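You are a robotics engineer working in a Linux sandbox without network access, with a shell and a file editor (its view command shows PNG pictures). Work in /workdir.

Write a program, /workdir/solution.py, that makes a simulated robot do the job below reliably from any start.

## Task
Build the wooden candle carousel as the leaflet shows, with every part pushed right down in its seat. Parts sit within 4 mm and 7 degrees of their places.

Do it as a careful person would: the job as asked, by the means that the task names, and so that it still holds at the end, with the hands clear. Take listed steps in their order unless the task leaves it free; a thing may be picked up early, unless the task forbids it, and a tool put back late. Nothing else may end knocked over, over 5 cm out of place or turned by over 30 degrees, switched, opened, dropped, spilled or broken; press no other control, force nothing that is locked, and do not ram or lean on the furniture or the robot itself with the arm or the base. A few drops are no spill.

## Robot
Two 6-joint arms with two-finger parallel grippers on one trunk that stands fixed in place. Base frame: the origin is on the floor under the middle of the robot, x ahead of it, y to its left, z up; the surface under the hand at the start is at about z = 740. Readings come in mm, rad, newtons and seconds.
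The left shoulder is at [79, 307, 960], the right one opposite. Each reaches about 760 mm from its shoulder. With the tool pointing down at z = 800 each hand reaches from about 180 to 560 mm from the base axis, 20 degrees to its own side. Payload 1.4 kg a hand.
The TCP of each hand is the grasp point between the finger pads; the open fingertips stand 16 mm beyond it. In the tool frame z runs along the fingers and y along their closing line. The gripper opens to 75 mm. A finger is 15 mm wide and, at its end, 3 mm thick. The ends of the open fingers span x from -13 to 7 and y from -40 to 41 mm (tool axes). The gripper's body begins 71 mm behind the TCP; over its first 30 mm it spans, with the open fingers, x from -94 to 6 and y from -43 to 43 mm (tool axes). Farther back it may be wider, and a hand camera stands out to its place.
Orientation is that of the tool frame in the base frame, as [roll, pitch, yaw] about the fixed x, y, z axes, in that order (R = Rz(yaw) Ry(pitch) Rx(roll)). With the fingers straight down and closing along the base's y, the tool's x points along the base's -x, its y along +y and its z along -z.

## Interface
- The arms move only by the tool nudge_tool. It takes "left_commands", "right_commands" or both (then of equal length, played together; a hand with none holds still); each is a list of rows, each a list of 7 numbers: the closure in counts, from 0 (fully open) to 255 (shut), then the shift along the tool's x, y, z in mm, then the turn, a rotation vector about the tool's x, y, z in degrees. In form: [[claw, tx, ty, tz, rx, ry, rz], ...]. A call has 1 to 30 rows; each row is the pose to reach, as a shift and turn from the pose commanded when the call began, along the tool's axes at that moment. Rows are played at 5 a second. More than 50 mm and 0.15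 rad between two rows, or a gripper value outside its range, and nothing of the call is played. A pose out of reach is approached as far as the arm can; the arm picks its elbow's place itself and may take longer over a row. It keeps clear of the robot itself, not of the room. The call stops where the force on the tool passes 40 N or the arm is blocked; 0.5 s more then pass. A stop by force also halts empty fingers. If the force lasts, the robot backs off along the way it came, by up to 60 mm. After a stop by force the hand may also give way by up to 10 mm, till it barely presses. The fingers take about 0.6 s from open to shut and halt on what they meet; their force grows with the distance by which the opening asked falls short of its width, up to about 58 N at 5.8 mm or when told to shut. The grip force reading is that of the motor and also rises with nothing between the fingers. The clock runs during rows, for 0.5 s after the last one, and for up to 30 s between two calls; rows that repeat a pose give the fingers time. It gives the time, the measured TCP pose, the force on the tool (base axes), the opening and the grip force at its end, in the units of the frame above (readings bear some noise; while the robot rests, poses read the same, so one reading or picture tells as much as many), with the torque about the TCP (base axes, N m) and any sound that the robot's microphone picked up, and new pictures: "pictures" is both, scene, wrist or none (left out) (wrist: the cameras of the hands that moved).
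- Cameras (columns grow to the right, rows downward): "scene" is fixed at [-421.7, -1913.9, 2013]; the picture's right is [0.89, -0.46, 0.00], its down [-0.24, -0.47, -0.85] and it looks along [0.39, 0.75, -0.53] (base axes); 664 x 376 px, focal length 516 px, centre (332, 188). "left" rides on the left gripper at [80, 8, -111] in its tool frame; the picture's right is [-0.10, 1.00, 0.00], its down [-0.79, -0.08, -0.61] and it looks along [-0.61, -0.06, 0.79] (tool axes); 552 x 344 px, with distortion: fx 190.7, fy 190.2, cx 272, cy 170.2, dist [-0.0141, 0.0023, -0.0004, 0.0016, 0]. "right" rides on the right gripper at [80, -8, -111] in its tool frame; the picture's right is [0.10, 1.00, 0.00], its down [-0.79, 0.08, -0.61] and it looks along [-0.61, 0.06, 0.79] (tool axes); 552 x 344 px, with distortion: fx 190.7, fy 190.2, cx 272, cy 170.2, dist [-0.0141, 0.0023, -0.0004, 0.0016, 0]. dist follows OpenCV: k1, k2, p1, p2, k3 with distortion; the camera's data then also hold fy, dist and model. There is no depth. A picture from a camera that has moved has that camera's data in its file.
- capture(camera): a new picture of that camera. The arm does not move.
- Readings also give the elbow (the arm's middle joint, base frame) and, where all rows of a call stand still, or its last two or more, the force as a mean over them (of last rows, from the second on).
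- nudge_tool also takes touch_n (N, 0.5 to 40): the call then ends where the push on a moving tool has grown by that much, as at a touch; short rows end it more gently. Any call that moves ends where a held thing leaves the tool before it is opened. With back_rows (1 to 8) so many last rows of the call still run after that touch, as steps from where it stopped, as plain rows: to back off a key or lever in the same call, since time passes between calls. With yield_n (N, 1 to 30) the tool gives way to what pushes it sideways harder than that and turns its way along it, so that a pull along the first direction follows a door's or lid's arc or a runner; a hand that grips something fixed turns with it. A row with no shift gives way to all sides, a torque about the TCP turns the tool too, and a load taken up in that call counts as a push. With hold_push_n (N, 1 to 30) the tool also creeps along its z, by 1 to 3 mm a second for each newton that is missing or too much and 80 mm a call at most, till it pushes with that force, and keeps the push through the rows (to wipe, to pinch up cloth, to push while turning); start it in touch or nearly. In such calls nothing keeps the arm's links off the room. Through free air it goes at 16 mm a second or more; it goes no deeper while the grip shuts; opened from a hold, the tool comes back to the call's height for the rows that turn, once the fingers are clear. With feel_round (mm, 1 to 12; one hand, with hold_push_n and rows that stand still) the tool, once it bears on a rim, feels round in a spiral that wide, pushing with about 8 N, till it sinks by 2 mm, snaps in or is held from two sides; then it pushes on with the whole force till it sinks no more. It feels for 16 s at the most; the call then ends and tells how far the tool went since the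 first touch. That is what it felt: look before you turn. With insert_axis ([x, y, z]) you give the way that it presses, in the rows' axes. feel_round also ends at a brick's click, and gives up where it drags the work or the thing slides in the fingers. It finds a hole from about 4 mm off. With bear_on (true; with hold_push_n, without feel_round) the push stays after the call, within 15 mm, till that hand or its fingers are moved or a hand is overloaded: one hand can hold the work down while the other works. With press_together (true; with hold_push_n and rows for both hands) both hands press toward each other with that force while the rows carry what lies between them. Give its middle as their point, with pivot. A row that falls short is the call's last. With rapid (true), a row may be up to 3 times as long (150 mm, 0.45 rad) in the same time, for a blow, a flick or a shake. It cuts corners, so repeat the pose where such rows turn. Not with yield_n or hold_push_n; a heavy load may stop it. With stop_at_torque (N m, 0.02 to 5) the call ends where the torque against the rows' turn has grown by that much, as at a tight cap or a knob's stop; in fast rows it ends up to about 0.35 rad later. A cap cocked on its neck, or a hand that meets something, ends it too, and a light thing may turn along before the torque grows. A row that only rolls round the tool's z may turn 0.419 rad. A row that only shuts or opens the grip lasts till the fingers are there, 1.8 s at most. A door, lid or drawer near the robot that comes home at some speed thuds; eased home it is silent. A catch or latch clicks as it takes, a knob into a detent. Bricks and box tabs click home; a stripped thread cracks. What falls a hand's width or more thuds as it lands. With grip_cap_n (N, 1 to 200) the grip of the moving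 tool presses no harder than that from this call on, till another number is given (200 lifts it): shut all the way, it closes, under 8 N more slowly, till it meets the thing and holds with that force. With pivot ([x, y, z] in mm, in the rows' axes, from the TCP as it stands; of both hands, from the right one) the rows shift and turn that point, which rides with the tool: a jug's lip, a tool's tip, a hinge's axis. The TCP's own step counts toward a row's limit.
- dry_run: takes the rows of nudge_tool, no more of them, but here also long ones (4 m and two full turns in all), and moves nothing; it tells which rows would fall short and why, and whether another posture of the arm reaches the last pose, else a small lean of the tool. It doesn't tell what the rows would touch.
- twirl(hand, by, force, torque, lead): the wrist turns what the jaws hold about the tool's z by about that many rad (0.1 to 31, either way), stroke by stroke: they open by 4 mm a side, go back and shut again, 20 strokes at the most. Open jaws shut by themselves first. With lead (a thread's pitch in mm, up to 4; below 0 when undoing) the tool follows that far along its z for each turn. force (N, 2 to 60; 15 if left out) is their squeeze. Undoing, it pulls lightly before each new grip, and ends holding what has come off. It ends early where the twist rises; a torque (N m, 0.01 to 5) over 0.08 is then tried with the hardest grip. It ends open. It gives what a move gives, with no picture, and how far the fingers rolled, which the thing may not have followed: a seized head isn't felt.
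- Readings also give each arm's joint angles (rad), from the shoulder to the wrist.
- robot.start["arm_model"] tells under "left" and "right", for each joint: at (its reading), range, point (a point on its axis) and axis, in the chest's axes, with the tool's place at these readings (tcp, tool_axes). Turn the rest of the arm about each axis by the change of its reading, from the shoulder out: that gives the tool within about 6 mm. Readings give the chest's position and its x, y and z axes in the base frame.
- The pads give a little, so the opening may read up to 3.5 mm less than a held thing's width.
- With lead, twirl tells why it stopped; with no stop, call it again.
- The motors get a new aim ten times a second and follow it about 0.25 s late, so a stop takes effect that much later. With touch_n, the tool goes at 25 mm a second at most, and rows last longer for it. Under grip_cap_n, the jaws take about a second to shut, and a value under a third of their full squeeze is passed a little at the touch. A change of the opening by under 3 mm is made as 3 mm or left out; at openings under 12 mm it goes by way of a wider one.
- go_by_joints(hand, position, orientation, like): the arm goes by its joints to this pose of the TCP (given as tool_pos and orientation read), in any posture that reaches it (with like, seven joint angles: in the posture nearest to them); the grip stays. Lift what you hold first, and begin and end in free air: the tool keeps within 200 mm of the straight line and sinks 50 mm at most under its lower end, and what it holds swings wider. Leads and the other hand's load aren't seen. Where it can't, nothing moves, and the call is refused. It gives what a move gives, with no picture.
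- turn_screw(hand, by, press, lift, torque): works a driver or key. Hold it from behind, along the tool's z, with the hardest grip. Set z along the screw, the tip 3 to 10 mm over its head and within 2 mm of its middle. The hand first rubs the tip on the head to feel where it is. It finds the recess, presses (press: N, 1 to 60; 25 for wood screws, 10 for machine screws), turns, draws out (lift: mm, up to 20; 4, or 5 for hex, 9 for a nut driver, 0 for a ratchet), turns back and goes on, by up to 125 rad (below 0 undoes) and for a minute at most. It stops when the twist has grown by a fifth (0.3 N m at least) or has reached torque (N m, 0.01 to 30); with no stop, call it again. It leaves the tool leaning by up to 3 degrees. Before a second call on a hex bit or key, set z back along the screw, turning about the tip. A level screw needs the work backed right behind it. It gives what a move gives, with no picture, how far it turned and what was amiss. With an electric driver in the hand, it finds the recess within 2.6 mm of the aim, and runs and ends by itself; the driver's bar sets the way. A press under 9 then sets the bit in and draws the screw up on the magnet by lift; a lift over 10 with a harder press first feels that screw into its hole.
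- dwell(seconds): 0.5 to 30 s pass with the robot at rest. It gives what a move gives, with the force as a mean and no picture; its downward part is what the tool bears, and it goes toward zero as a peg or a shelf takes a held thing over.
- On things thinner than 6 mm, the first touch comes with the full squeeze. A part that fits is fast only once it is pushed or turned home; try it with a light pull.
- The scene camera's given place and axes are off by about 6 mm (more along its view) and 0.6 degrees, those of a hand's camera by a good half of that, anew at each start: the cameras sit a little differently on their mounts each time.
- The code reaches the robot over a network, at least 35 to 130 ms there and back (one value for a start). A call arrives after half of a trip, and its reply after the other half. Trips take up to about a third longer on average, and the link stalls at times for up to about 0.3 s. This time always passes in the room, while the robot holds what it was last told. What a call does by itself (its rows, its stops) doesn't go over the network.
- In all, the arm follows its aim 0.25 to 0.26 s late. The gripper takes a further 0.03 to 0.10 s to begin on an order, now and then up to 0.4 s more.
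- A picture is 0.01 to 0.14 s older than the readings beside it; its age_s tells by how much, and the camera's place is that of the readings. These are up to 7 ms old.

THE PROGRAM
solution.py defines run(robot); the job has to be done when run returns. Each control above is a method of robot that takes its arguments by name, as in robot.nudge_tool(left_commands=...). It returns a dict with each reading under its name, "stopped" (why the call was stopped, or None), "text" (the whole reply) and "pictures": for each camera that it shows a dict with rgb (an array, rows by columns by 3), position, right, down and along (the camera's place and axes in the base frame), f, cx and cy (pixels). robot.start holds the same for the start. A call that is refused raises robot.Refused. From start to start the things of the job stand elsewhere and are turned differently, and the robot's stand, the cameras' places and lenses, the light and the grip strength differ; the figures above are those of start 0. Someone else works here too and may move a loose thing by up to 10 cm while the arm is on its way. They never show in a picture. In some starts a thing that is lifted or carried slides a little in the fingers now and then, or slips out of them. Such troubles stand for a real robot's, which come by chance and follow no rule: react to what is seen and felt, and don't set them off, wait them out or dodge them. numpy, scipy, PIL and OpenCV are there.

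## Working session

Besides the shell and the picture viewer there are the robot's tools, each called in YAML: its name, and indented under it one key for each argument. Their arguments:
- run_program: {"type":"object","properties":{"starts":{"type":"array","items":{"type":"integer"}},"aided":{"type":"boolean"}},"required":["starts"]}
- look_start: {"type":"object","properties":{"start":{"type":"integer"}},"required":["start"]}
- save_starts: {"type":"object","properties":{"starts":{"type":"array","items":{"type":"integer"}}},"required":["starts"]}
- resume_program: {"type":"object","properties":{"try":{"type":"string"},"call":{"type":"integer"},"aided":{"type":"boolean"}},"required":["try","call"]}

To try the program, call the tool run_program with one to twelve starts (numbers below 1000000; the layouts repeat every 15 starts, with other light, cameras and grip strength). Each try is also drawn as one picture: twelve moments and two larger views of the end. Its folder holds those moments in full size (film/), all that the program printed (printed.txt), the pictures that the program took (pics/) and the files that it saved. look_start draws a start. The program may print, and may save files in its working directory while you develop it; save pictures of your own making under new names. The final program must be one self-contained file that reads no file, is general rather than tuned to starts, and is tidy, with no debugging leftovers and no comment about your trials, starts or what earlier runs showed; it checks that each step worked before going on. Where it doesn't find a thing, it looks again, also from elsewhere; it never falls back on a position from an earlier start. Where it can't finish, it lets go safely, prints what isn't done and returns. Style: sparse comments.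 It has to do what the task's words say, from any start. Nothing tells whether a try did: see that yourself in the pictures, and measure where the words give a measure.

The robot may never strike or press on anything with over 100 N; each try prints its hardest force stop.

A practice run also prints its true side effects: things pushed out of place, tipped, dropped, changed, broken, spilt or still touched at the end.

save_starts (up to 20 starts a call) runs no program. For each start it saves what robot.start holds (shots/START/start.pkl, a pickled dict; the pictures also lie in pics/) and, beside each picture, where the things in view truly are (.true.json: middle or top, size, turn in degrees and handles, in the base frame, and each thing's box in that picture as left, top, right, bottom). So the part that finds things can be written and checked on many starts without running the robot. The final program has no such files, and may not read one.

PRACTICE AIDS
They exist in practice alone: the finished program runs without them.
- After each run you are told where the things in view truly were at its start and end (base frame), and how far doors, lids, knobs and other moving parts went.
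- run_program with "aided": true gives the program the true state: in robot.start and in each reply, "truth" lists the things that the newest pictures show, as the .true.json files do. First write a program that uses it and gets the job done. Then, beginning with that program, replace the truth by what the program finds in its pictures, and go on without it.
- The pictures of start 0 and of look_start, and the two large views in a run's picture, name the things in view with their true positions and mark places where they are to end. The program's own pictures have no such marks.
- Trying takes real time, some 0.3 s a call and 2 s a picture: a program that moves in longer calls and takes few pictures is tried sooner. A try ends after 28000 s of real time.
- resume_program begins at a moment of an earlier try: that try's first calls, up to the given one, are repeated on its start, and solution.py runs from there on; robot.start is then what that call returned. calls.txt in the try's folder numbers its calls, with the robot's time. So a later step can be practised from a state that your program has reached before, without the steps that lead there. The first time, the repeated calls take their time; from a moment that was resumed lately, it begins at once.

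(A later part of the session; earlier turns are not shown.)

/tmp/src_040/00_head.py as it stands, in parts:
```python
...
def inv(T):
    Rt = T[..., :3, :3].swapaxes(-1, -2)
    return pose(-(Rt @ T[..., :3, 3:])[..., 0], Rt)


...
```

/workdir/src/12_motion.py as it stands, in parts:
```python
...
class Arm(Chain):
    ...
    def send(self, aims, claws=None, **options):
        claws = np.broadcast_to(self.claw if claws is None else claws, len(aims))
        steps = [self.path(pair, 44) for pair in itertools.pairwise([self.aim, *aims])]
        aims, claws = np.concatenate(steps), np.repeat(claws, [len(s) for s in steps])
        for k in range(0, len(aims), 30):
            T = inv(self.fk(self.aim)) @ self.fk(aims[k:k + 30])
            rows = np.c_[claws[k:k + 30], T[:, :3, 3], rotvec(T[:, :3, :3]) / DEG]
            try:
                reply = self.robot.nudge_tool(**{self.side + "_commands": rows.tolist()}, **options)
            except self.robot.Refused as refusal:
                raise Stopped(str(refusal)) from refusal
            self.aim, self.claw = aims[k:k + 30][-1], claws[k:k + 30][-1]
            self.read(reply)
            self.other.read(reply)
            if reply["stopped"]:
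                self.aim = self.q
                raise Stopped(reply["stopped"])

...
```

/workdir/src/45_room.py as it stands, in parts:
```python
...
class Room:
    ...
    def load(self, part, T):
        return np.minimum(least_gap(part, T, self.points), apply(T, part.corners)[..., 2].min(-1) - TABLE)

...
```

View /workdir/v/a133.png

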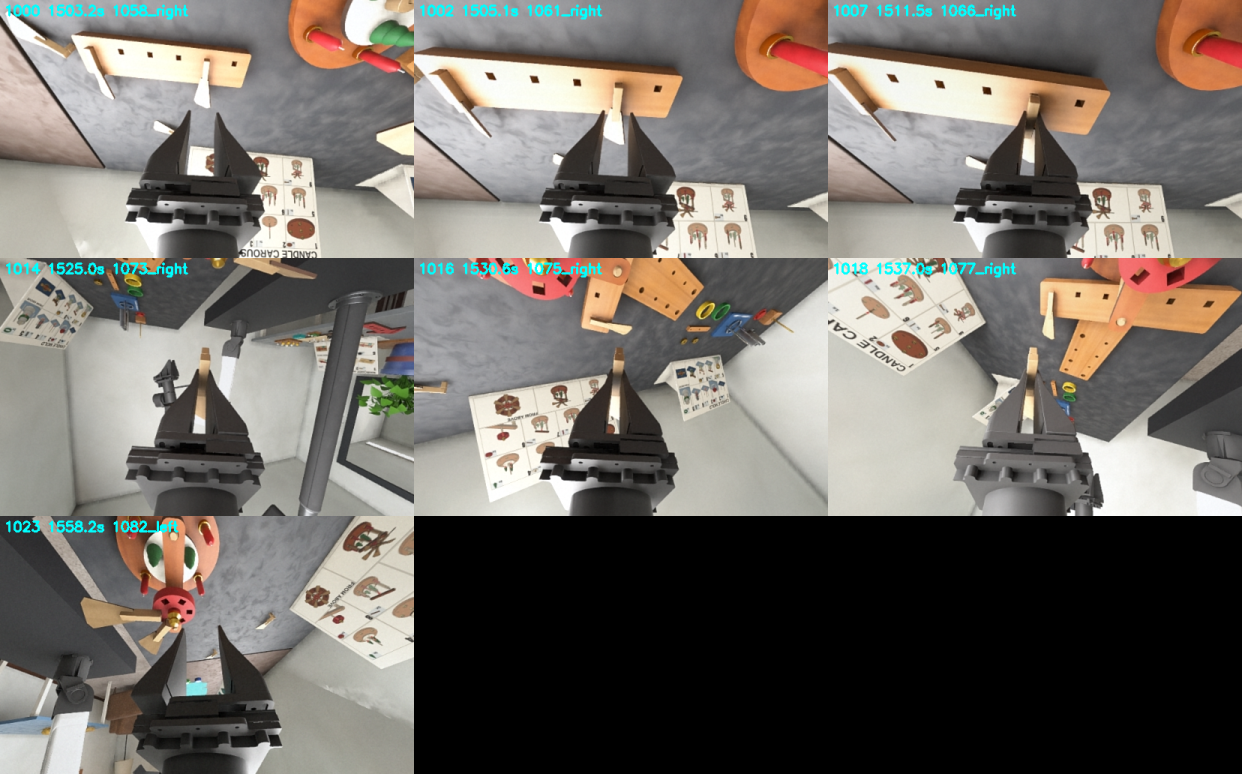

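View /workdir/v/a128.png

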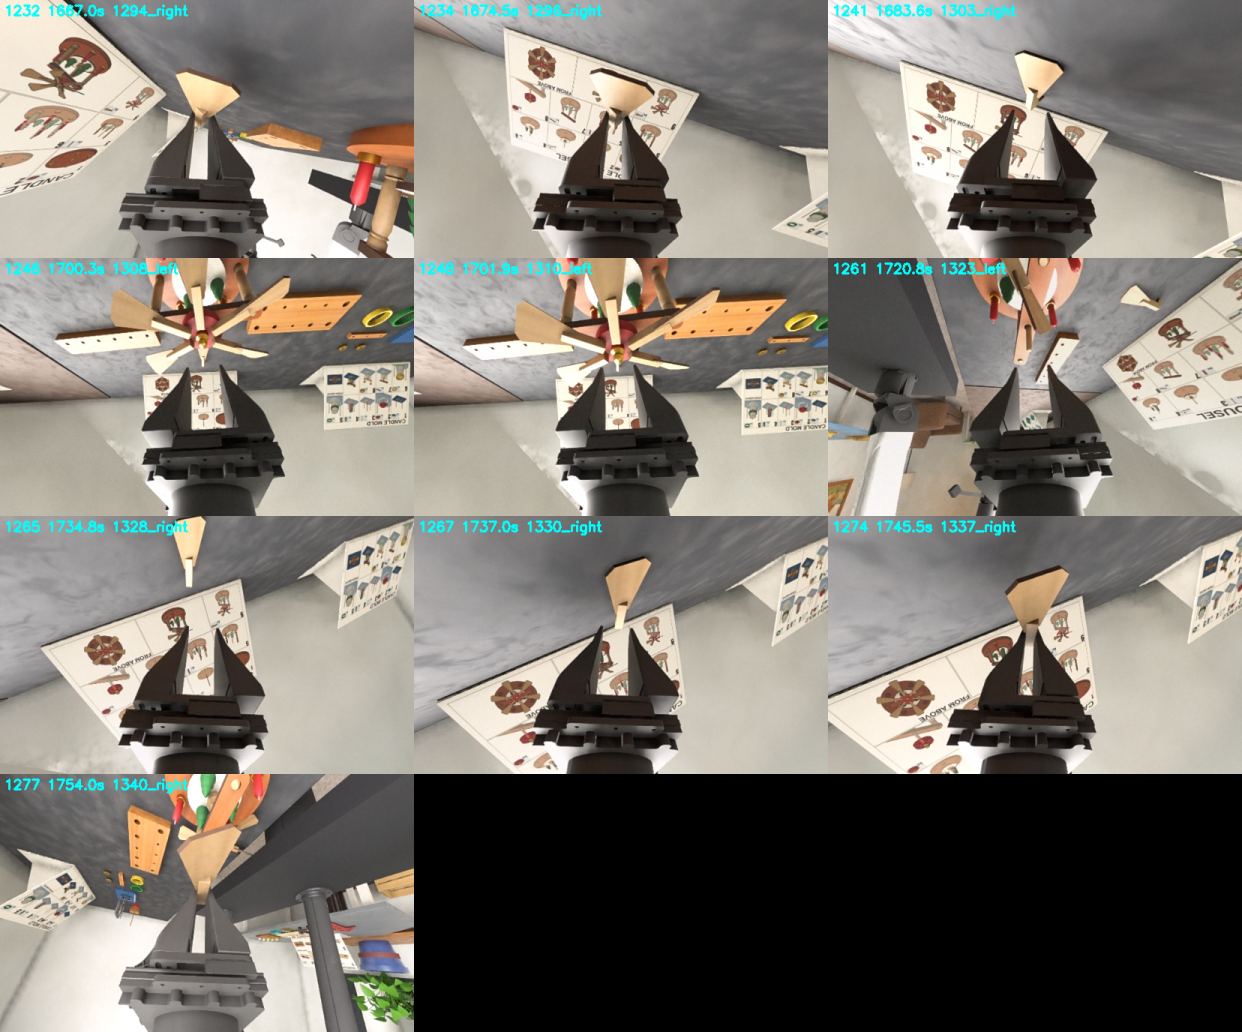

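```bash
cd /workdir; export OMP_NUM_THREADS=1 OPENBLAS_NUM_THREADS=1; cat > /tmp/g.py <<'E'
import json,glob,numpy as np
np.set_printoptions(precision=2,suppress=True)
for run,ps in (('043_start128',['1308_left','1310_left','1323_left']),('043_start113',['1204_left','1206_left','1215_left','1217_left','1219_left','1239_left'])):
    for p in ps:
        j=json.load(open(f'runs/{run}/pics/{p}.json'))
        C=np.array([j['right'],j['down'],j['along']]).T
        M=np.array([[-0.10,1,0],[-0.79,-0.08,-0.61],[-0.61,-0.06,0.79]]).T
        R=C@np.linalg.inv(M); t=np.array(j['position'])-R@[80,8,-111]
        print(run,p,'tcp',t,'+35',t+35*R[:,2],'z',R[:,2],'x',R[:,0],'y',R[:,1])
E
python3 /tmp/g.py; grep -E " 16(4[4-9]|[5-8][0-9])\.[0-9]" runs/043_start113/calls.txt | tr '\n' ';' | sed 's/nudge_tool/n/g'; echo; sed -n 1,190p src/50_grasps.py; grep -n "^def examine" -A22 src/62_find.py; grep -n "^def leeway" -A6 src/*.py; grep -n "def put\b\|def put(" -A14 src/40_world.py;  grep -n "def hand_over" -A14 src/40_world.py
```

```text
043_start128 1308_left tcp [ 300.62  -58.56 1015.23] +35 [315.11 -56.7  983.35] z [ 0.41  0.05 -0.91] x [-0.9  -0.1  -0.42] y [-0.11  0.99  0.01]
043_start128 1310_left tcp [307.41 -57.79 986.59] +35 [322.18 -55.97 954.84] z [ 0.42  0.05 -0.91] x [-0.9  -0.1  -0.42] y [-0.11  0.99  0.01]
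043_start128 1323_left tcp [316.44 -38.19 984.19] +35 [322.06 -53.16 952.98] z [ 0.16 -0.43 -0.89] x [-0.35  0.82 -0.45] y [ 0.92  0.38 -0.02]
043_start113 1204_left tcp [ 294.01  -61.62 1014.76] +35 [308.56 -60.07 982.89] z [ 0.42  0.04 -0.91] x [-0.9  -0.12 -0.42] y [-0.13  0.99 -0.01]
043_start113 1206_left tcp [302.07 -60.61 985.79] +35 [316.98 -58.75 954.1 ] z [ 0.43  0.05 -0.91] x [-0.89 -0.12 -0.43] y [-0.13  0.99 -0.  ]
043_start113 1215_left tcp [300.99 -51.87 994.38] +35 [315.71 -57.34 963.03] z [ 0.42 -0.16 -0.9 ] x [-0.85  0.28 -0.45] y [ 0.31  0.94 -0.02]
043_start113 1217_left tcp [ 302.83  -55.92 1029.55] +35 [317.15 -57.16 997.56] z [ 0.41 -0.04 -0.91] x [-0.91  0.07 -0.41] y [ 0.08  0.99 -0.  ]
043_start113 1219_left tcp [303.15 -55.74 989.38] +35 [317.56 -57.11 957.44] z [ 0.41 -0.04 -0.91] x [-0.91  0.07 -0.41] y [ 0.07  0.99 -0.01]
043_start113 1239_left tcp [305.39 -46.25 994.79] +35 [316.84 -56.43 963.25] z [ 0.33 -0.29 -0.9 ] x [-0.67  0.6  -0.44] y [0.66 0.74 0.  ]
1143 1644.5 s n;1144 1644.5 s capture;1145 1646.3 s n;1146 1646.4 s capture;1147 1648.5 s n;1148 1649.9 s n;1149 1652.8 s n;1150 1654.9 s n;1151 1655.8 s go_by_joints;1152 1656.7 s n;1153 1657.9 s n;1154 1659.5 s n;1155 1659.5 s capture;1156 1662.9 s n;1157 1663.0 s capture;1158 1664.7 s n;1159 1664.7 s capture;1160 1666.6 s n;1161 1667.5 s n;1162 1668.5 s n;1163 1669.9 s n;1164 1670.8 s n;1165 1671.8 s n;1166 1672.8 s n;1167 1673.7 s n;1168 1674.8 s n;1169 1675.8 s n;1170 1676.7 s n;1171 1677.7 s n;1172 1678.7 s n;1173 1681.7 s n;1174 1683.8 s n;1175 1684.6 s go_by_joints;1176 1685.6 s n;1177 1686.7 s n;1178 1688.3 s n;1179 1688.4 s capture;

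# ---------------------------------------------------------------- grasps

BACK = pose([0, 0, -35])
RISE = 32
ALL_ROUND = np.arange(0, 360, 7.5)


def pinches(centres, closings, depths, cost=0.0, tilts=ALL_ROUND):
    """Tool poses with the pads at these depths on the centres, and their costs."""
    y = unit(closings)
    z = unit(np.cross(y, np.where(abs(y[:, 2:]) > 0.9, EX, UP)))
    frames = pose(R=np.stack([np.cross(y, z), y, z], -1))[:, None] @ turn(EY, (90 - np.array(tilts)) * DEG)
    G = np.array([pose(c) @ frames @ pose([(d - 8) / -6, 0, -d]) for d in depths for c in centres]).reshape(-1, 4, 4)
    return G, np.repeat(cost + 0.012 * np.maximum(np.array(depths) - 4, 0) ** 2, len(G) // len(depths))


def about(axis, first, rolls, leans=(0,)):
    """Both senses of the directions that first takes when it leans toward axis and rolls about it."""
    near = np.concatenate([rotation(np.outer(rolls, axis) * DEG) @ (first * np.cos(a * DEG) + axis * np.sin(a * DEG))
                           for a in leans])
    return np.r_[near, -near]


def rod(heights, depths, cost=0.0, leans=(0,), tilts=ALL_ROUND):
    return pinches(np.outer(heights, UP), about(UP, EY, range(0, 180, 15), leans), depths, cost, tilts)


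def bar(xs, z, closings, depths, cost=0.0):
    return pinches([(x, 0, z) for x in xs], closings, depths, cost)


def grasp_families(part):
    """The grasps that are fit for seating the part, and those that will only carry it."""
    square, askew = np.array([EY, -EY]), (-14, 14)
    if part is CROSSBAR:
        return ([bar((-58, -46, -34, -22, 22, 34, 46, 58), 8, square, (8, 10, 12))],
                [bar((-58, -30, 30, 58), 7, about(EX, EY, range(-20, 21, 10), (-12, 0, 12)), (7, 9, 11, 13), 1),
                 pinches([(x, y, 7) for x in (-30, 30) for y in (-7, 7)], np.array([UP, -UP]), (10, 13), 1)])
    if part is VANE:
        return ([bar((13, 17, 22), 7.5, square, (7, 10))],
                [bar((10, 20), 6.35, about(EX, EY, (0, 90), (-15, 0, 15)), (4, 9, 12, 14), 1),
                 bar((10, 20), 6.35, about(EX, EY, (15, 75, 105, 165), (-15, 0, 15)), (4, 9, 12, 14), 1.5),
                 bar((10, 20), 6.35, about(EX, EY, (30, 45, 60, 120, 135, 150)), (4, 9, 12), 2),
                 pinches(np.outer((-7, -10), UP), np.array([EX, -EX, EY, -EY]), (7, 10, 12), 1),
                 bar((60, 76), 7.35, about(EX, BLADE[:3, 2], [0]), (4, 10), 2)])
    if part is HUB:
        return ([rod((22, 24), (10, 12)), rod((24, 26), (8, 10), 0.5, tilts=(40, 48, 52, 55))],
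                [rod((33.4, 36), (4, 8), 1, (-25, 0, 25)), rod([7.5], (9, 12), 1)])
    if part is TURNTABLE:
        return [rod((19, 21, 23), (8, 10, 12), tilts=(55.5, 57, 58.5, 60))], [rod((19, 22), (8, 11))]
    if part is TREE:
        return [rod([29.5], (5, 9))], [rod([28.5], (6, 11), 1.5, askew)]
    if part is BASE:
        return [rod([29], (9, 11))], []
    heights = {SPINDLE: (110, 130, 150), PILLAR: (62, 78, 94), CANDLE: (38, 46, 54)}[part]
    return [rod(heights, (1, 7, 13))], [rod([part.middle[2]], (7, 13), 1.5, askew)]


def squared(part, local, opening=None):
    """The part's place in the hand once the pads have turned it to lie flat between them."""
    R, centre = local[:3, :3], apply(inv(local), UP * 10)
    if part is VANE and (centre[0] > 35 or abs(R[1, 0]) > 0.7) or part is HUB:
        return local
    before, spine = (R[:, 0], centre * EX + UP * (6.35 if part is VANE else 7)) if part in (VANE, CROSSBAR) else (R[:, 2], centre * UP)
    after, roll = unit(before * [1, 0, 1]), np.arctan2(*abs(R[1, :0:-1])) / DEG
    if part is VANE:
        opening = opening or (9 if roll < 37 else 15 if roll < 68 else 12)
    if part is CROSSBAR or part is VANE and opening < 13.5:
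        before = R[:, 2] if (opening > 10.4 if part is VANE else roll > 45) else R[:, 1]
        after = EY * np.sign(before[1])
    pivot, angle = apply(local, spine), np.arccos(np.clip(before @ after, -1, 1))
    return pose(pivot * [1, 0, 1]) @ turn(unit(np.cross(before, after)), angle) @ pose(-pivot) @ local


def opening_for(width):
    return np.minimum(width + 18, OPEN)


def cheapest(cost, count, scatter=1.0):
    k = np.nonzero(np.isfinite(cost))[0]
    return k[np.argsort(cost[k] + scatter * RANDOM.normal(size=len(k)))[:count]]


def penalty(x, least, ample):
    return np.where(x < least, np.inf, 2 * (np.maximum(ample - x, 0) / (ample - least)) ** 2)


def stretch(arm, T, least):
    """What it would cost the arm to reach T, were there nothing but the table."""
    cost = np.full(T.shape[:-2], np.inf)
    k = (norm(T[..., :2, 3] - arm.points[0, :2]) < 790) & (T[..., 2, 2] < 0.3)
    k[k] = (T[k][:, 2, :3] @ BODY_TIPS.T).min(-1) + T[k][:, 2, 3] > TABLE + 5
    k[k] = arm.ik(T[k])[1] > least - 0.3
    q, slack = arm.solve(T[k])
    cost[k] = penalty(slack, least, 0.3) + 0.5 * (q[:, 4] - np.pi / 2) ** 2 + 0.15 * q[:, 5] ** 2
    return cost


def tightness(room, T, opening, grace):
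    q, slack = room.arm.solve(T)
    cost = penalty(room.fingers(T, opening, False), 1 - grace, 6) + penalty(np.minimum(room.body(T), room.links(q)), 5 - grace, 20)
    return np.where(slack < 0.032 - 0.004 * grace, np.inf, cost)


def crowding(room, T, opening, lift, grace=0.0):
    """What it costs to be at T between the things in the room, to back off from there and to rise by lift."""
    cost = np.where(room.fingertips(T, opening) < 1 - max(grace, 0), np.inf, 0)
    for poses in (T, T @ BACK, shifted(T, UP * lift)):
        k = np.isfinite(cost)
        cost[k] = np.maximum(cost[k], tightness(room, poses[k], opening[k], grace))
    return cost


def arrival(room, step, goals, grasps, width, grace=0.0):
    """What it costs to bring a part to the goals: to seat it if a step is given, else to set it down."""
    T = goals @ grasps
    cost = crowding(room, T, opening_for(width), step.lift if step else 30, grace)
    cost[(goals[:, 2, 2] < 0.1) & (abs(T[:, 2, 1]) > 0.6)] = np.inf  # the lower finger would keep it from toppling
    k = np.isfinite(cost)
    if step and step.part in PEGS and k.any():
        lean = np.c_[np.zeros((k.sum(), 3)), np.cross(UP, unit(T[k, :3, 1] * [1, 1, 0])) * PEGS[step.part][0]]
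        leaning = [moved(shifted(goals[k], UP * step.depth), s * lean) @ inv(goals[k]) @ T[k] for s in (1, -1)]
        cost[k] = np.maximum(cost[k], np.minimum(*(tightness(room, L, width[k], grace) for L in leaning)))
    return cost


@functools.cache
class Grasps:
    """All grasps of a part, as tool poses in its frame."""

    def __init__(self, part):
        exact, rough = grasp_families(part)
        self.part = part
        self.poses, self.cost = (np.concatenate(c) for c in zip(*exact, *rough))
        self.exact = np.arange(len(self.cost)) < sum(len(cost) for _, cost in exact)
        self.width, self.held = np.full(len(self.cost), np.nan), self.poses.copy()

    def squeeze(self, k):
        """Centres the jaws on the part, measures their width and rules out grasps that bear badly."""
        points = np.r_[self.part.surface, self.part.edges[:, :3]].astype(np.float32)
        k = k[np.isnan(self.width[k])]
        for some in np.array_split(np.sort(k), len(k) // 64 + 1) if len(k) else ():
            G = self.poses[some]
            x, y, z = np.moveaxis(apply(inv(G), near_box(points, G[:, :3, 3], 60)), -1, 0)
            outside = np.max([x - 6.5, z - 16, 0.8 * (np.minimum(-5 + 0.57 * (z - 16), -13 + 0.95 * (z - 2)) - x)], 0)
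            pad = (outside < -2) & (z > -18)
            firm, touched = (np.stack([np.where(on, s * y, -99).max(1) for s in (1, -1)], -1) for on in (pad, outside < 1.2))
            bearing = np.stack([pad & (s * y > firm[:, j, None] - 0.8) for j, s in enumerate((1, -1))])
            low, high = (np.stack([np.where(bearing, s * u, -99).max(2) * s for u in (x, z)], -1) for s in (-1, 1))
            askew = norm(np.maximum(low.max(0) - high.min(0), 0))
            G, width = G @ pose(np.outer(firm @ [0.5, -0.5], EY)), firm.sum(1)
            good = ((touched - firm).max(1) < 1.8) & (width > 2) & (width < OPEN - 10) & (askew < np.minimum(0.3 * width + 1, 6))
            if self.part is HUB:
                good &= ((width < 20) | (width > 57)) & ((touched - firm).max(1) < 0.6)
                self.exact[some] &= width > 17.6
            good &= least_gap(BODY, G, coarse(self.part, 5)) > 6
            for depth in (0, -12, -24):
                good[good] = least_gap(FINGER, G[good] @ pose([0, 0, depth]), coarse(self.part, 2.5),
                                       opening_for(width[good])) > 2.5
            if self.part is VANE:
                good &= width < 19
                beside = np.concatenate(apply(inv(VANE_HOLES[0]) @ VANE_HOLES[1::4], coarse(VANE, 2.5)))
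                self.exact[some] &= np.min([least_gap(FINGER, T, beside, opening_for(width)) for T in (G, G @ BACK)], 0) > 1.5
            self.poses[some], self.width[some], self.cost[some] = G, width, np.where(good, self.cost[some], np.inf)
            for j in some[good]:
                self.held[j] = inv(squared(self.part, inv(self.poses[j])))

    def at(self, room, place, exact, lift):
        """The grasps with which the arm can take the part from this place, and their costs."""
        T = place @ self.poses
        cost = np.where((self.exact | (not exact)) & (room.fingertips(T, 20) > 0), self.cost, np.inf)
        cost[np.isfinite(cost)] += stretch(room.arm, T[np.isfinite(cost)], 0.03)
        k = cheapest(cost, 1500, 1.5)
        self.squeeze(k)
        least = 17.6 if self.part is HUB and lift else 0  # the ball will turn the hub, but not carry it
        k = k[np.isfinite(self.cost[k]) & (self.exact[k] | (not exact)) & (self.width[k] > least)][:700]
        cost = cost[k] + crowding(room.around(place[:3, 3], 380), place @ self.poses[k], opening_for(self.width[k]), lift)
        return k[np.isfinite(cost)], cost[np.isfinite(cost)]

    def pairs(self, room, k, cost, goals, goal_cost, step):
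        """The costs of bringing the part to each goal with each of these grasps."""
        rough = cost[:, None] + goal_cost + stretch(room.arm, goals @ self.held[k, None], 0.1 if step else 0.04)
        total, tried = np.full(rough.shape, np.inf), cheapest(rough.ravel(), 4000, 1.2)
        for some in np.split(tried, range(800, len(tried), 800)):
            i, j = np.divmod(some[np.argsort(some % len(goals))], len(goals))
            total[i, j] = rough[i, j] + arrival(room, step, goals[j], self.held[k[i]], self.width[k[i]])
            if np.isfinite(total).sum() > 60:
                break
        return total
148:def examine(part, T, views, others, sizes, wide=True):
149-    """The place near T that suits the views best, and how well it does."""
150-    views, spread = best_views(views, part, T, 5), twist_spread(part, T, sizes)
151-    if not views:
152-        return T, 0.0
153-    others = [(shape, at) for shape, at in others if norm(at[:3, 3] - T[:3, 3]) < shape.radius + 200]
154-    guess = search([(part, T)], views[:4], others, spread, (2.5, 1.5, 1.5, 0.8, 0.8), others) if wide else T
155-    cameras = np.diag(np.tile(np.r_[[0.3] * 3, [1.2e-3] * 3, 1e-3, 0.1, 0.1] ** 2, len(views)))
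156-    (place,), _, _, seen = align([part], [T], [guess], views, others, block_diag(spread, cameras))
157-    return place, agreement(seen)[0] * ease(part, place, views)
158-
159-
160-def overlap(a, A, b, B):
161-    """The share of one part's surface that lies inside the other."""
162-    if norm(apply(A, a.middle) - apply(B, b.middle)) > a.radius + b.radius:
163-        return 0.0
164-    return (b.gap(apply(inv(B) @ A, coarse(a, 4))) < (3 if a is b else -1.5)).mean()
165-
166-
167-def seat_at(part, T, holders):
168-    """Among the bodies, the one that has a seat for the part at T."""
169-    for store, seats in (STORED.get(part, (None, ())), BUILT.get(part, (None, ()))):
170-        for k, (shape, at) in enumerate(holders):
src/62_find.py:41:def leeway(part):
src/62_find.py-42-    return np.array([4, 4, 4, 0.22, 0.13, 0.07] if part is VANE else [3.5, 3.5, 0.5, 0.004, 0.004, 3.5 / part.radius])
src/62_find.py-43-
src/62_find.py-44-
src/62_find.py-45-def warps(view, low, size, levels):
src/62_find.py-46-    """For each level, the pixels that show the cells of a map, and how well."""
src/62_find.py-47-    axes = [a + (4 * np.arange(n // 4) + 1.5) * CELL for a, n in zip(low, size)]
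70:    def put(self, thing, local, spread, holder=None):
71-        thing.local, thing.holder = local, holder
72-        self.P[thing.columns], self.P[:, thing.columns] = 0, 0
73-        self.loosen(thing, spread)
74-
75-    def refresh(self):
76-        """What was left over of an arm's errors fades as its posture changes."""
77-        for k, arm in enumerate(self.arms):
78-            change = norm(arm.q - self.postures[k])
79-            if change > 0.002:
80-                kept, rows = 0.92 * np.exp(-(change / 0.4) ** 2), np.arange(REST.start, REST.stop) + k * ERRORS
81-                arm.error[REST] *= kept
82-                self.P[rows] *= kept
83-                self.P[:, rows] *= kept
84-                self.P[rows, rows] += (1 - kept ** 2) * ERROR_SPREAD[REST] ** 2
110:    def hand_over(self, thing, holder):
111-        self.refresh()
112-        thing.local, J = self.relative(thing, holder)
113-        thing.holder = holder
114-        self.P[thing.columns] = J @ self.P
115-        self.P[:, thing.columns] = self.P @ J.T
116-
117-    def update(self, M, H, g, noise=0):
118-        """Takes in normal equations about M times the state."""
119-        PM = self.P @ M.T
120-        gain = np.linalg.solve((np.eye(len(M)) + H @ (M @ PM + noise)).T, PM.T).T
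121-        step = gain @ g
122-        self.P -= gain @ H @ PM.T
123-        self.P = (self.P + self.P.T) / 2
124-        for k, arm in enumerate(self.arms):
```

```bash
cd /workdir; python3 - <<'E'
import cv2,numpy as np
ims=[cv2.resize(cv2.imread(f'runs/043_start113/pics/{p}.png'),None,fx=1.5,fy=1.5,interpolation=cv2.INTER_CUBIC)[:330] for p in ['1204_left','1217_left','1239_left','1241_left','1244_right','1248_right']]
cv2.imwrite('v/a.png',np.vstack([np.hstack(ims[k:k+2]) for k in (0,2,4)]))
E
cat runs/043_start113/printed.txt | cut -d: -f1,2 | awk -F, '{print $2}' | uniq -c; cat dev/allk.sh; ls dev; sed -n 1,70p src/40_world.py; sed -n 84,171p src/40_world.py
```

```text
      1  tree: the seat doesn't suit the grip any more; planning anew.
      1  tree: no seat suits the grip; planning anew.
      1  vane: a thing had to be looked for; planning anew.
     20  crossbar: no grasp; planning anew.
      2  vane: a thing had to be looked for; planning anew.
      1  tree: a thing had to be looked for; planning anew.
     19  tree: no grasp; planning anew.
      1  candle: a thing had to be looked for; planning anew.
     19  candle: no grasp; planning anew.
      1  vane: a thing had to be looked for; planning anew.
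      1  last look: a thing had to be looked for; planning anew.
      1  pillar: the arm fell short; planning anew.
     20  pillar: no grasp; planning anew.
      1  last look: the arm fell short; planning anew.
      1  last look: a thing had to be looked for; planning anew.
      2  spindle: a thing had to be looked for; planning anew.
      8  spindle: no grasp; planning anew.
      2  last look: the arm fell short; planning anew.
      1  last look: stopped in row 20 (right hand)
      1  last look: a thing had to be looked for; planning anew.
      1  last look: the arm fell short; planning anew.
      1  last look: a thing had to be looked for; planning anew.
      1  turntable (1)
export OMP_NUM_THREADS=1 OPENBLAS_NUM_THREADS=1
echo ${@:-0 1 2 3 4 5 6 7 8 9 10 11 12 13 14} | tr ' ' '\n' | xargs -P2 -I{} sh -c 'timeout 900 python3 /workdir/dev/kinsim.py {} ${SEED:-0} 2>&1 | tr "\n" ";"; echo'
__pycache__
allk.sh
an1.py
an2.py
an3.py
an4.py
an5.py
an6.py
an7.py
an8.py
an9.py
build.py
cam.py
ck.py
cl.py
closeups.py
dims.py
ed.py
ends.json
ends.py
ends2.py
fake.py
fake2.py
final.py
hand1.py
kin.py
kinsim.py
ks.sh
ld.py
lg.sh
lib0.py
lib1.py
lib2.py
limits
lock0
lock1
maps.py
measure.py
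mk7.py
mm.py
mont.py
plot.py
r0.py
r1.py
rect.py
resurvey.py
sfm.py
sh.py
sn.py
span.py
ss.py
sum.sh
sv.py
t_board.py
t_cal.py
t_drop.py
t_find.py
t_flip.py
t_holds.py
t_pil.py
t_plan.py
t_plan2.py
t_turn.py
t_turn2.py
t_way.py
top.py
topv.py
tr.py
trace.py
truths.py
vis.py
x_post.py
x_trees.py
zz.py

# ---------------------------------------------------------------- what is where

ON_TABLE = np.array([4, 4, 0.3, 0.002, 0.002, 0.08])
LEAST_SEEN = 0.22
PICTURE_AGE = np.array([0.05] * 3 + [3e-4] * 3 + [1e-4, 0.03, 0.03])


def carried(by):
    """The twist of a point that lies at this offset from the origin of a twisted body."""
    return np.block([[np.eye(3), -skew(by)], [np.zeros((3, 3)), np.eye(3)]])


class Thing:
    """A part and its place in its holder: the table (None), a hand or another thing."""

    def __init__(self, part, local, holder, first):
        self.part, self.local, self.holder, self.columns = part, local, holder, slice(first, first + 6)
        self.seat, self.width, self.least, self.studied = None, None, LEAST_SEEN, False
        self.failures = self.retries = self.releases = 0

    @property
    def place(self):
        return self.local if self.holder is None else self.holder.place @ self.local

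    @property
    def body(self):
        return self.part, self.place

    @property
    def middle(self):
        return apply(self.place, self.part.middle)

    @property
    def lies(self):
        return abs(self.place[2, 2]) < 0.9

    @property
    def holders(self):
        return self.holder.holders + [self.holder] if isinstance(self.holder, Thing) else []

    def rides_on(self, other):
        return self is other or other in self.holders


class World:
    """A Kalman filter over both arms' errors and the places of all things."""

    def __init__(self, arms, covariance):
        self.arms, self.P, self.things = arms, covariance, []
        self.postures = [arm.q for arm in arms]
        self.clutter, self.span = np.zeros((0, 3)), (-300, 300)

    def add(self, part, place):
        self.things.append(Thing(part, place, None, len(self.P)))
        self.P = np.pad(self.P, (0, 6))
        return self.things[-1]

    def all(self, part):
        return [t for t in self.things if t.part is part]

    def bodies(self, but=()):
        return [t.body for t in self.things if t not in but]

    def loosen(self, thing, spread, about=None):
        """Lets the thing have shifted and turned by so much, along its holder's axes."""
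        A = carried(np.zeros(3) if about is None else -thing.local[:3, :3] @ about) * spread
        self.P[thing.columns, thing.columns] += A @ A.T

    def put(self, thing, local, spread, holder=None):
                self.P[rows, rows] += (1 - kept ** 2) * ERROR_SPREAD[REST] ** 2
                self.postures[k] = arm.q

    def jacobian(self, node):
        J = np.zeros((6, len(self.P)))
        if isinstance(node, Thing):
            outer = np.eye(4) if node.holder is None else node.holder.place
            J = carried(outer[:3, :3] @ node.local[:3, 3]) @ self.jacobian(node.holder)
            J[:, node.columns] += np.kron(np.eye(2), outer[:3, :3])
        elif node is not None:
            J[:, self.arms.index(node) * ERRORS + np.arange(ERRORS)] = node.error_jacobian(node.q, node.play, False)
        return J

    def relative(self, thing, holder):
        """The thing's place in the holder's frame, and its Jacobian."""
        outer = np.eye(4) if holder is None else holder.place
        J = self.jacobian(thing) - carried(thing.place[:3, 3] - outer[:3, 3]) @ self.jacobian(holder)
        return inv(outer) @ thing.place, np.kron(np.eye(2), outer[:3, :3].T) @ J

    def doubt(self, thing, holder=None, at=np.zeros(3)):
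        """Standard deviations of a point of the thing and of its turn, in the holder's frame."""
        self.refresh()
        local, J = self.relative(thing, holder)
        J = carried(local[:3, :3] @ at) @ J
        return np.sqrt(np.maximum(np.diag(J @ self.P @ J.T), 0))

    def hand_over(self, thing, holder):
        self.refresh()
        thing.local, J = self.relative(thing, holder)
        thing.holder = holder
        self.P[thing.columns] = J @ self.P
        self.P[:, thing.columns] = self.P @ J.T

    def update(self, M, H, g, noise=0):
        """Takes in normal equations about M times the state."""
        PM = self.P @ M.T
        gain = np.linalg.solve((np.eye(len(M)) + H @ (M @ PM + noise)).T, PM.T).T
        step = gain @ g
        self.P -= gain @ H @ PM.T
        self.P = (self.P + self.P.T) / 2
        for k, arm in enumerate(self.arms):
            arm.error += step[k * ERRORS:(k + 1) * ERRORS]
        for thing in self.things:
            thing.local = moved(thing.local, step[thing.columns])

    def pin(self, thing, holder, local, spread):
        """Takes in that the thing lies at this place in the holder's frame."""
        self.refresh()
        now, J = self.relative(thing, holder)
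        weights = np.asarray(spread, float) ** -2
        self.update(J, np.diag(weights), weights * offset(local, now))

    def ground(self, thing):
        """Takes in that a loose thing lies neither in the table nor in the air."""
        for _ in range(3):
            P = apply(thing.place, thing.part.corners)
            foot = P[P[:, 2].argmin()]
            if foot[2] > TABLE - 2 and not misfit(*thing.body, self.bodies([thing])):
                return
            self.update(carried(foot - thing.place[:3, 3])[2:3] @ self.jacobian(thing), np.eye(1), TABLE - foot[2:])

    def confine(self, thing, most):
        """Takes in that a seated rod leans in its holder by no more than this."""
        lean, M = np.cross(UP, thing.local[:3, 2]), np.zeros((1, len(self.P)))
        if norm(lean) > most:
            M[0, thing.columns] = np.r_[ORIGIN, unit(lean)]
            self.update(M, np.eye(1) / 0.002 ** 2, np.array([most - norm(lean)]) / 0.002 ** 2)

    def fit(self, things, views, guesses=None):
        """Fits things to views without taking the result in."""
        self.refresh()
        rows, noise = [self.jacobian(t) for t in things], np.zeros((6 * len(things) + 9 * len(views),) * 2)
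        for j, view in enumerate(views):
            current = norm(view.q - view.chain.q) < 0.002
            if current:
                view.rest = view.chain.error[REST].copy()
            view.update()
            J, k = view.jacobian(), slice(6 * len(things) + 9 * j, 6 * len(things) + 9 * j + 9)
            noise[k, k] = np.diag(PICTURE_AGE ** 2)
            if not current:
                noise[k, k] += (J[:, REST] * ERROR_SPREAD[REST] ** 2) @ J[:, REST].T
                J[:, REST] = 0
            first = self.arms.index(view.chain) * ERRORS
            rows.append(np.pad(J, ((0, 0), (first, len(self.P) - first - ERRORS))))
        M, expected = np.concatenate(rows), [t.place for t in things]
        places, H, g, seen = align([t.part for t in things], expected, guesses or expected, views,
                                   self.bodies(things), M @ self.P @ M.T + noise)
        return places, seen, (M, H, g, noise)
```

View /workdir/v/a.png

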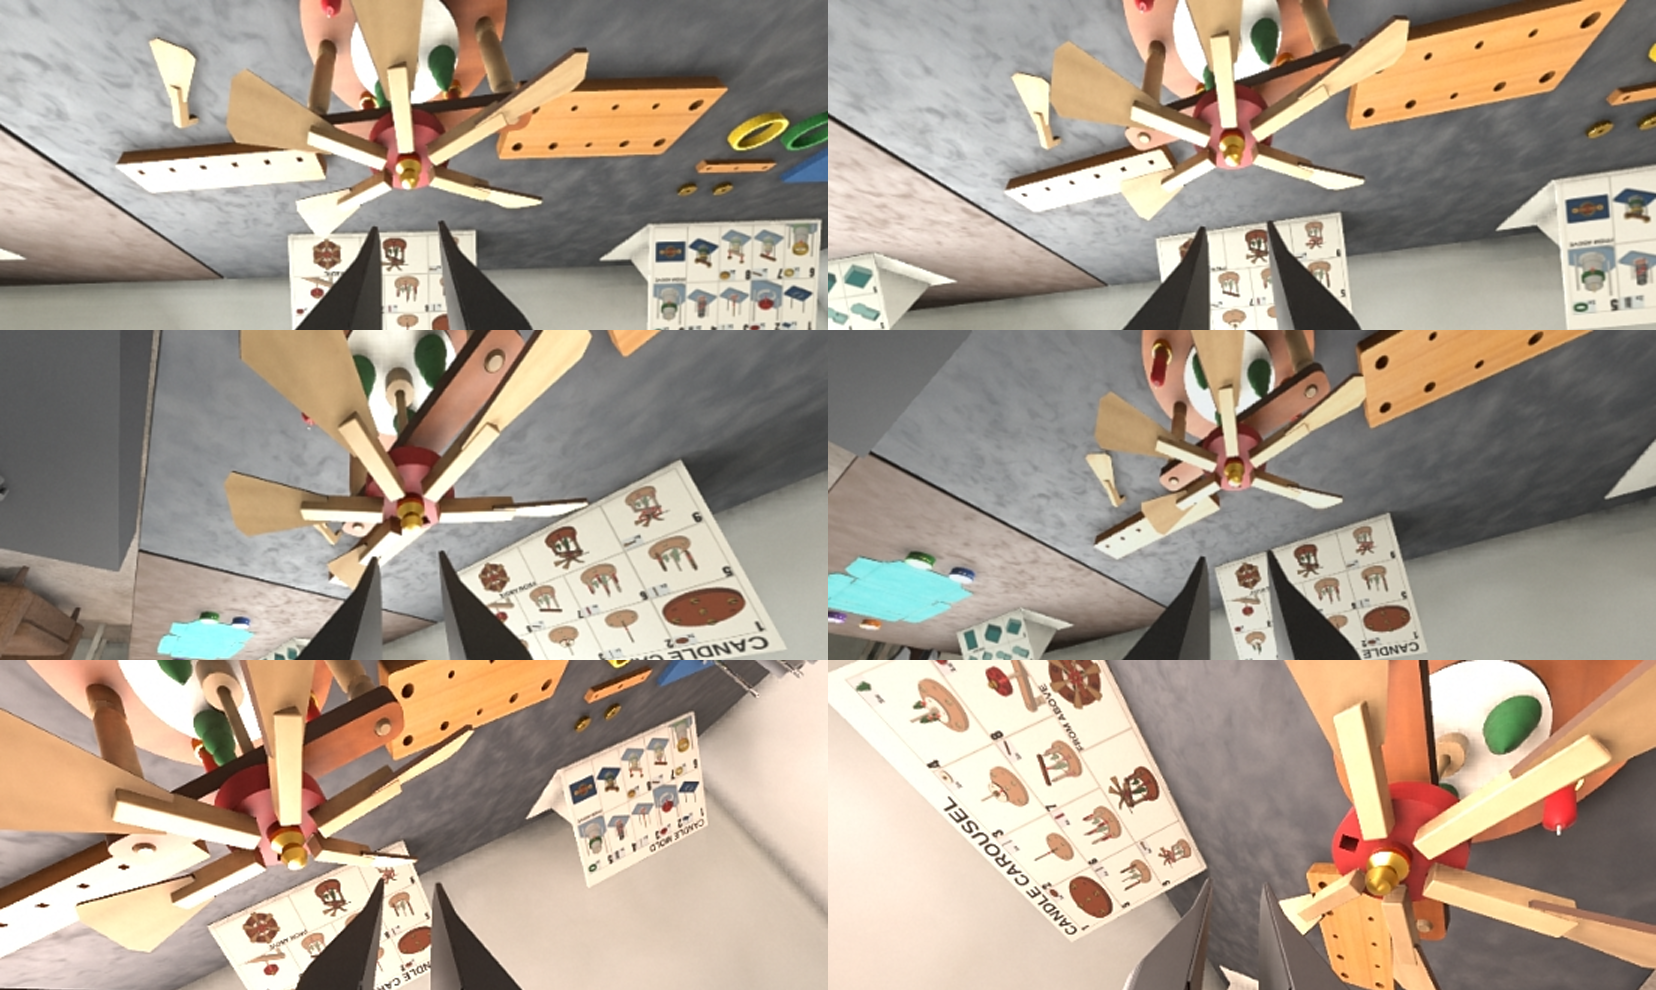

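```bash
cd /workdir; cat > /tmp/g.py <<'E'
import json,numpy as np
np.set_printoptions(precision=1,suppress=True)
def bp(p,u,v,z):
    j=json.load(open(f'runs/043_start113/pics/{p}.json'))
    C=np.array([j['right'],j['down'],j['along']]).T
    d=C@[(u-j['cx'])/j['f'],(v-j['cy'])/j['f'],1]; o=np.array(j['position'])
    return o+d*(z-o[2])/d[2]
for p,ox,oy,pts,knob in (('1204_left',0,0,[(513,118)],(408,175)),('1217_left',828,0,[(1143,137)],(1232,152)),('1239_left',0,330,[(495,360),(355,526)],(411,517)),('1241_left',828,330,[(1312,392),(1175,481)],(1233,474)),('1244_right',0,660,[(383,726),(143,850)],(292,853))):
    P=[bp(p,(u-ox)/1.5,(v-oy)/1.5,905) for u,v in pts]; K=bp(p,(knob[0]-ox)/1.5,(knob[1]-oy)/1.5,955)
    a=P[0]-(P[1] if len(P)>1 else K)
    print(p,P,K,np.degrees(np.arctan2(a[1],a[0]))%180)
E
python3 /tmp/g.py; grep -n "^def ease" -A16 src/*.py; grep -n "^def agreement" -A8 src/*.py; grep -n "^def seat_at" -A16 src/62_find.py; sed -n 1,60p dev/kinsim.py
```

```text
1204_left [array([305.9,  17. , 905. ])] [309.6 -58.9 955. ] 92.73263510983837
1217_left [array([ 328.2, -130.4,  905. ])] [312.8 -57.2 955. ] 101.87824550062174
1239_left [array([307.3,  19.1, 905. ]), array([ 325.8, -127.7,  905. ])] [311.5 -47.3 955. ] 97.18205155703168
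1241_left [array([308.6,  19.8, 905. ]), array([ 329.6, -127.4,  905. ])] [311.9 -52.5 955. ] 98.13290181651017
1244_right [array([315.2,  16.7, 905. ]), array([ 341.3, -129.7,  905. ])] [317.8 -53.9 955. ] 100.12750122424781
src/62_find.py:18:def ease(part, T, views):
src/62_find.py-19-    """What the share of found edges counts for. Dark trees show few. A hub on its rim is told by its knob."""
src/62_find.py-20-    if part is HUB and abs(T[2, 2]) < 0.5 and T[2, 3] < TABLE + 40:
src/62_find.py-21-        return 1 + 0.5 * np.clip(np.mean([brass(T, view) - brass(T @ REVERSED[HUB], view) for view in views]), -1, 1)
src/62_find.py-22-    return 1.3 if part is TREE else 1
src/62_find.py-23-
src/62_find.py-24-
src/62_find.py-25-def stances(part, usual):
src/62_find.py-26-    """How a part may lie: as it usually does, or as it may after a fall."""
src/62_find.py-27-    if part is VANE and usual:
src/62_find.py-28-        ways = (ON_BLADE, 0), (ON_BLADE, 8), (ON_SIDE, 0), (ON_SIDE, 10), (UP, 0), (UP, 10), (ON_BLADE * [0, 1, 1], 0), (ON_BACK, 0)
src/62_find.py-29-        return [resting(part, up, above) for up, above in ways]
src/62_find.py-30-    if part is VANE:
src/62_find.py-31-        ups = [(0.15, 0.99, 0), (0, 0.72, -0.69), (0.2, -0.3, 0.9), (-0.1, -0.85, 0.5), ON_BLADE, ON_SIDE, ON_BACK]
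src/62_find.py-32-        return [resting(part, up, above) for up in ups for above in (4, 20)]
src/62_find.py-33-    lying = [LYING[part]] if part in LYING else []
src/62_find.py-34-    if usual:
src/35_fit.py:131:def agreement(seen):
src/35_fit.py-132-    """The share of the edges that were found, for each shape."""
src/35_fit.py-133-    return seen[..., 1].sum(-1) / (seen[..., 0].sum(-1) + 5)
167:def seat_at(part, T, holders):
168-    """Among the bodies, the one that has a seat for the part at T."""
169-    for store, seats in (STORED.get(part, (None, ())), BUILT.get(part, (None, ()))):
170-        for k, (shape, at) in enumerate(holders):
171-            if shape is store and T[2, 2] > 0.99 and any(norm((at @ seat - T)[:3, 3]) < 4 for seat in seats):
172-                return k
173-
174-
175-def misfit(part, T, others):
176-    """By how much more than is usual the part lies in the table or in the air."""
177-    P = apply(T, coarse(part, 2.5))
178-    low = P[:, 2].min() - TABLE
179-    if low > 3:
180-        low = max(min([low] + [shape.gap(apply(inv(at), P)).min() for shape, at in others]), 0)
181-    return max(abs(low) - 3, 0)
182-
183-
# kinematic stand-in without pictures: kinsim.py layout [seed] [checkpoint]
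import sys,os,pickle; sys.path.insert(0,'/workdir/dev'); from build import source
N=int(sys.argv[1]); len(sys.argv)>3 or os.system(f'rm -rf /tmp/k{N}'); os.makedirs(f'/tmp/k{N}',exist_ok=True); os.chdir(f'/tmp/k{N}')
exec(compile(source(True),'/tmp/dev_src.py','exec')); open('/tmp/dev_src.py','w').write(source(True)); RESUME=None
exec(compile(open('/workdir/dev/trace.py').read(),'/workdir/dev/trace.py','exec'))
RANDOM=np.random.default_rng(int(sys.argv[2]) if len(sys.argv)>2 else 0)
class Fake:
    class Refused(Exception): pass
    start=pickle.load(open(f'/workdir/shots/{N}/start.pkl','rb'))
def tick(a,n): a.reply=dict(time=now()+n)
def follow(s,Q,push=None,claws=None,**k):
    Q=np.array(Q); tick(s,.2*len(Q)+.7)
    if not s.allows(Q): note('!! not allowed',s.ik(s.fk(Q))[1].min(),CHEST.distance(apply(s.fk(Q),BODY_TIPS)).min())
    R=Room(JOB.world,s,[t for t in JOB.world.things if t is FOCUS[0]]); T=s.hand(Q); g=[R.fingers(T,s.opening).min(),R.body(T).min(),R.links(Q).min()]
    if min(g[0]+2,g[1],g[2])<2: note('!! tight',np.array(g),[f.name for f in traceback.extract_stack()][-4:-1])
    s.q=s.aim=Q[-1]; return np.zeros(6)
def send(s,aims,claws=None,**k): s.q=s.aim=np.array(aims[-1]); tick(s,.2*len(aims)+.7)
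def grip(s,opening,force=None,rows=1): s.opening=FOCUS[1] if opening==0 else min(opening,75); tick(s,.2*rows+.7)
FOCUS=[None,0]; _grasp=Handler.grasp
def grasp(s,plan,thing,*a,**k): r=np.arctan2(abs(plan.grasp[2,1]),abs(plan.grasp[1,1]))/DEG; FOCUS[:]=thing,((9 if r<37 else 15 if r<68 else 12) if thing.part is VANE and plan.grasp[0,3]<40 and 8.5<plan.width<20 else plan.width); return _grasp(s,plan,thing,*a,**k)
_drag=Handler.drag
def drag(s,thing,*a): FOCUS[:]=thing,0; return _drag(s,thing,*a)
Handler.drag=drag; Handler.grasp=grasp; DRAG=DRAG*1e-6; DRAG_BY_LOAD=DRAG_BY_LOAD*0
Arm.follow,Arm.send,Arm.grip=follow,send,grip; Arm.sync=lambda s:None; Arm.view=lambda s:tick(s,1); Arm.feel_down=lambda s,p,h:s.lower(p,h[0]+1,2) or True
Fitting.check_pillars=lambda s:None; Watcher.turn_over=lambda *a:False; Watcher.look_for=None; Watcher.see=lambda s,v,things:{t:.7 for t in things}; Watcher.track=lambda *a:None; Fitting.where=lambda *a:None
PARTS={p.name:p for p in KIT}
def start(s):
    if len(sys.argv)>3: return restore(s,pickle.load(open(sys.argv[3],'rb')))
    s.world=w=World(s.arms,np.diag(np.tile(ERROR_SPREAD*.01,2)**2))
    for a in s.arms: a.q=a.aim=parked(a)
    for n,T in pickle.load(open(f'/workdir/v/found{N}.pkl','rb')): s.lay(w.add(PARTS[n],T),T)
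    for t in w.all(VANE) if os.environ.get('FLIP') else []:
        for _ in range(20):
            up=[(0.15,0.99,0),(0,0.72,-0.69),ON_BACK,ON_BACK][RANDOM.integers(4)]; T=pose([*t.middle[:2],0])@turn(UP,RANDOM.uniform(0,6.3))@toppled(VANE,resting(VANE,up))
            if t.middle[2]<753 and min(sh.gap(apply(inv(at)@T,coarse(VANE,3))).min() for sh,at in w.bodies([t]))>1: s.lay(t,T); break
    w.clutter=pickle.load(open(f'/workdir/v/clutter{N}.pkl','rb')); y=[t.middle[1] for t in w.things]+[-300,300]; w.span=max(min(y),-620),min(max(y),620)
Job.start=start
_advance=Job.advance
def advance(s,step):
    t=time.process_time()
    try: return _advance(s,step)
    finally: COUNT[step.part.name]+=1
Job.advance=advance
run(Fake()); L=open('log.txt').read()
print(N,'t',round(now()),'cpu',round(time.process_time()),{k[:4]:v for k,v in COUNT.items() if k!='ck'},'trouble',L.count('TROUBLE'),'tight',L.count('!!'))
```

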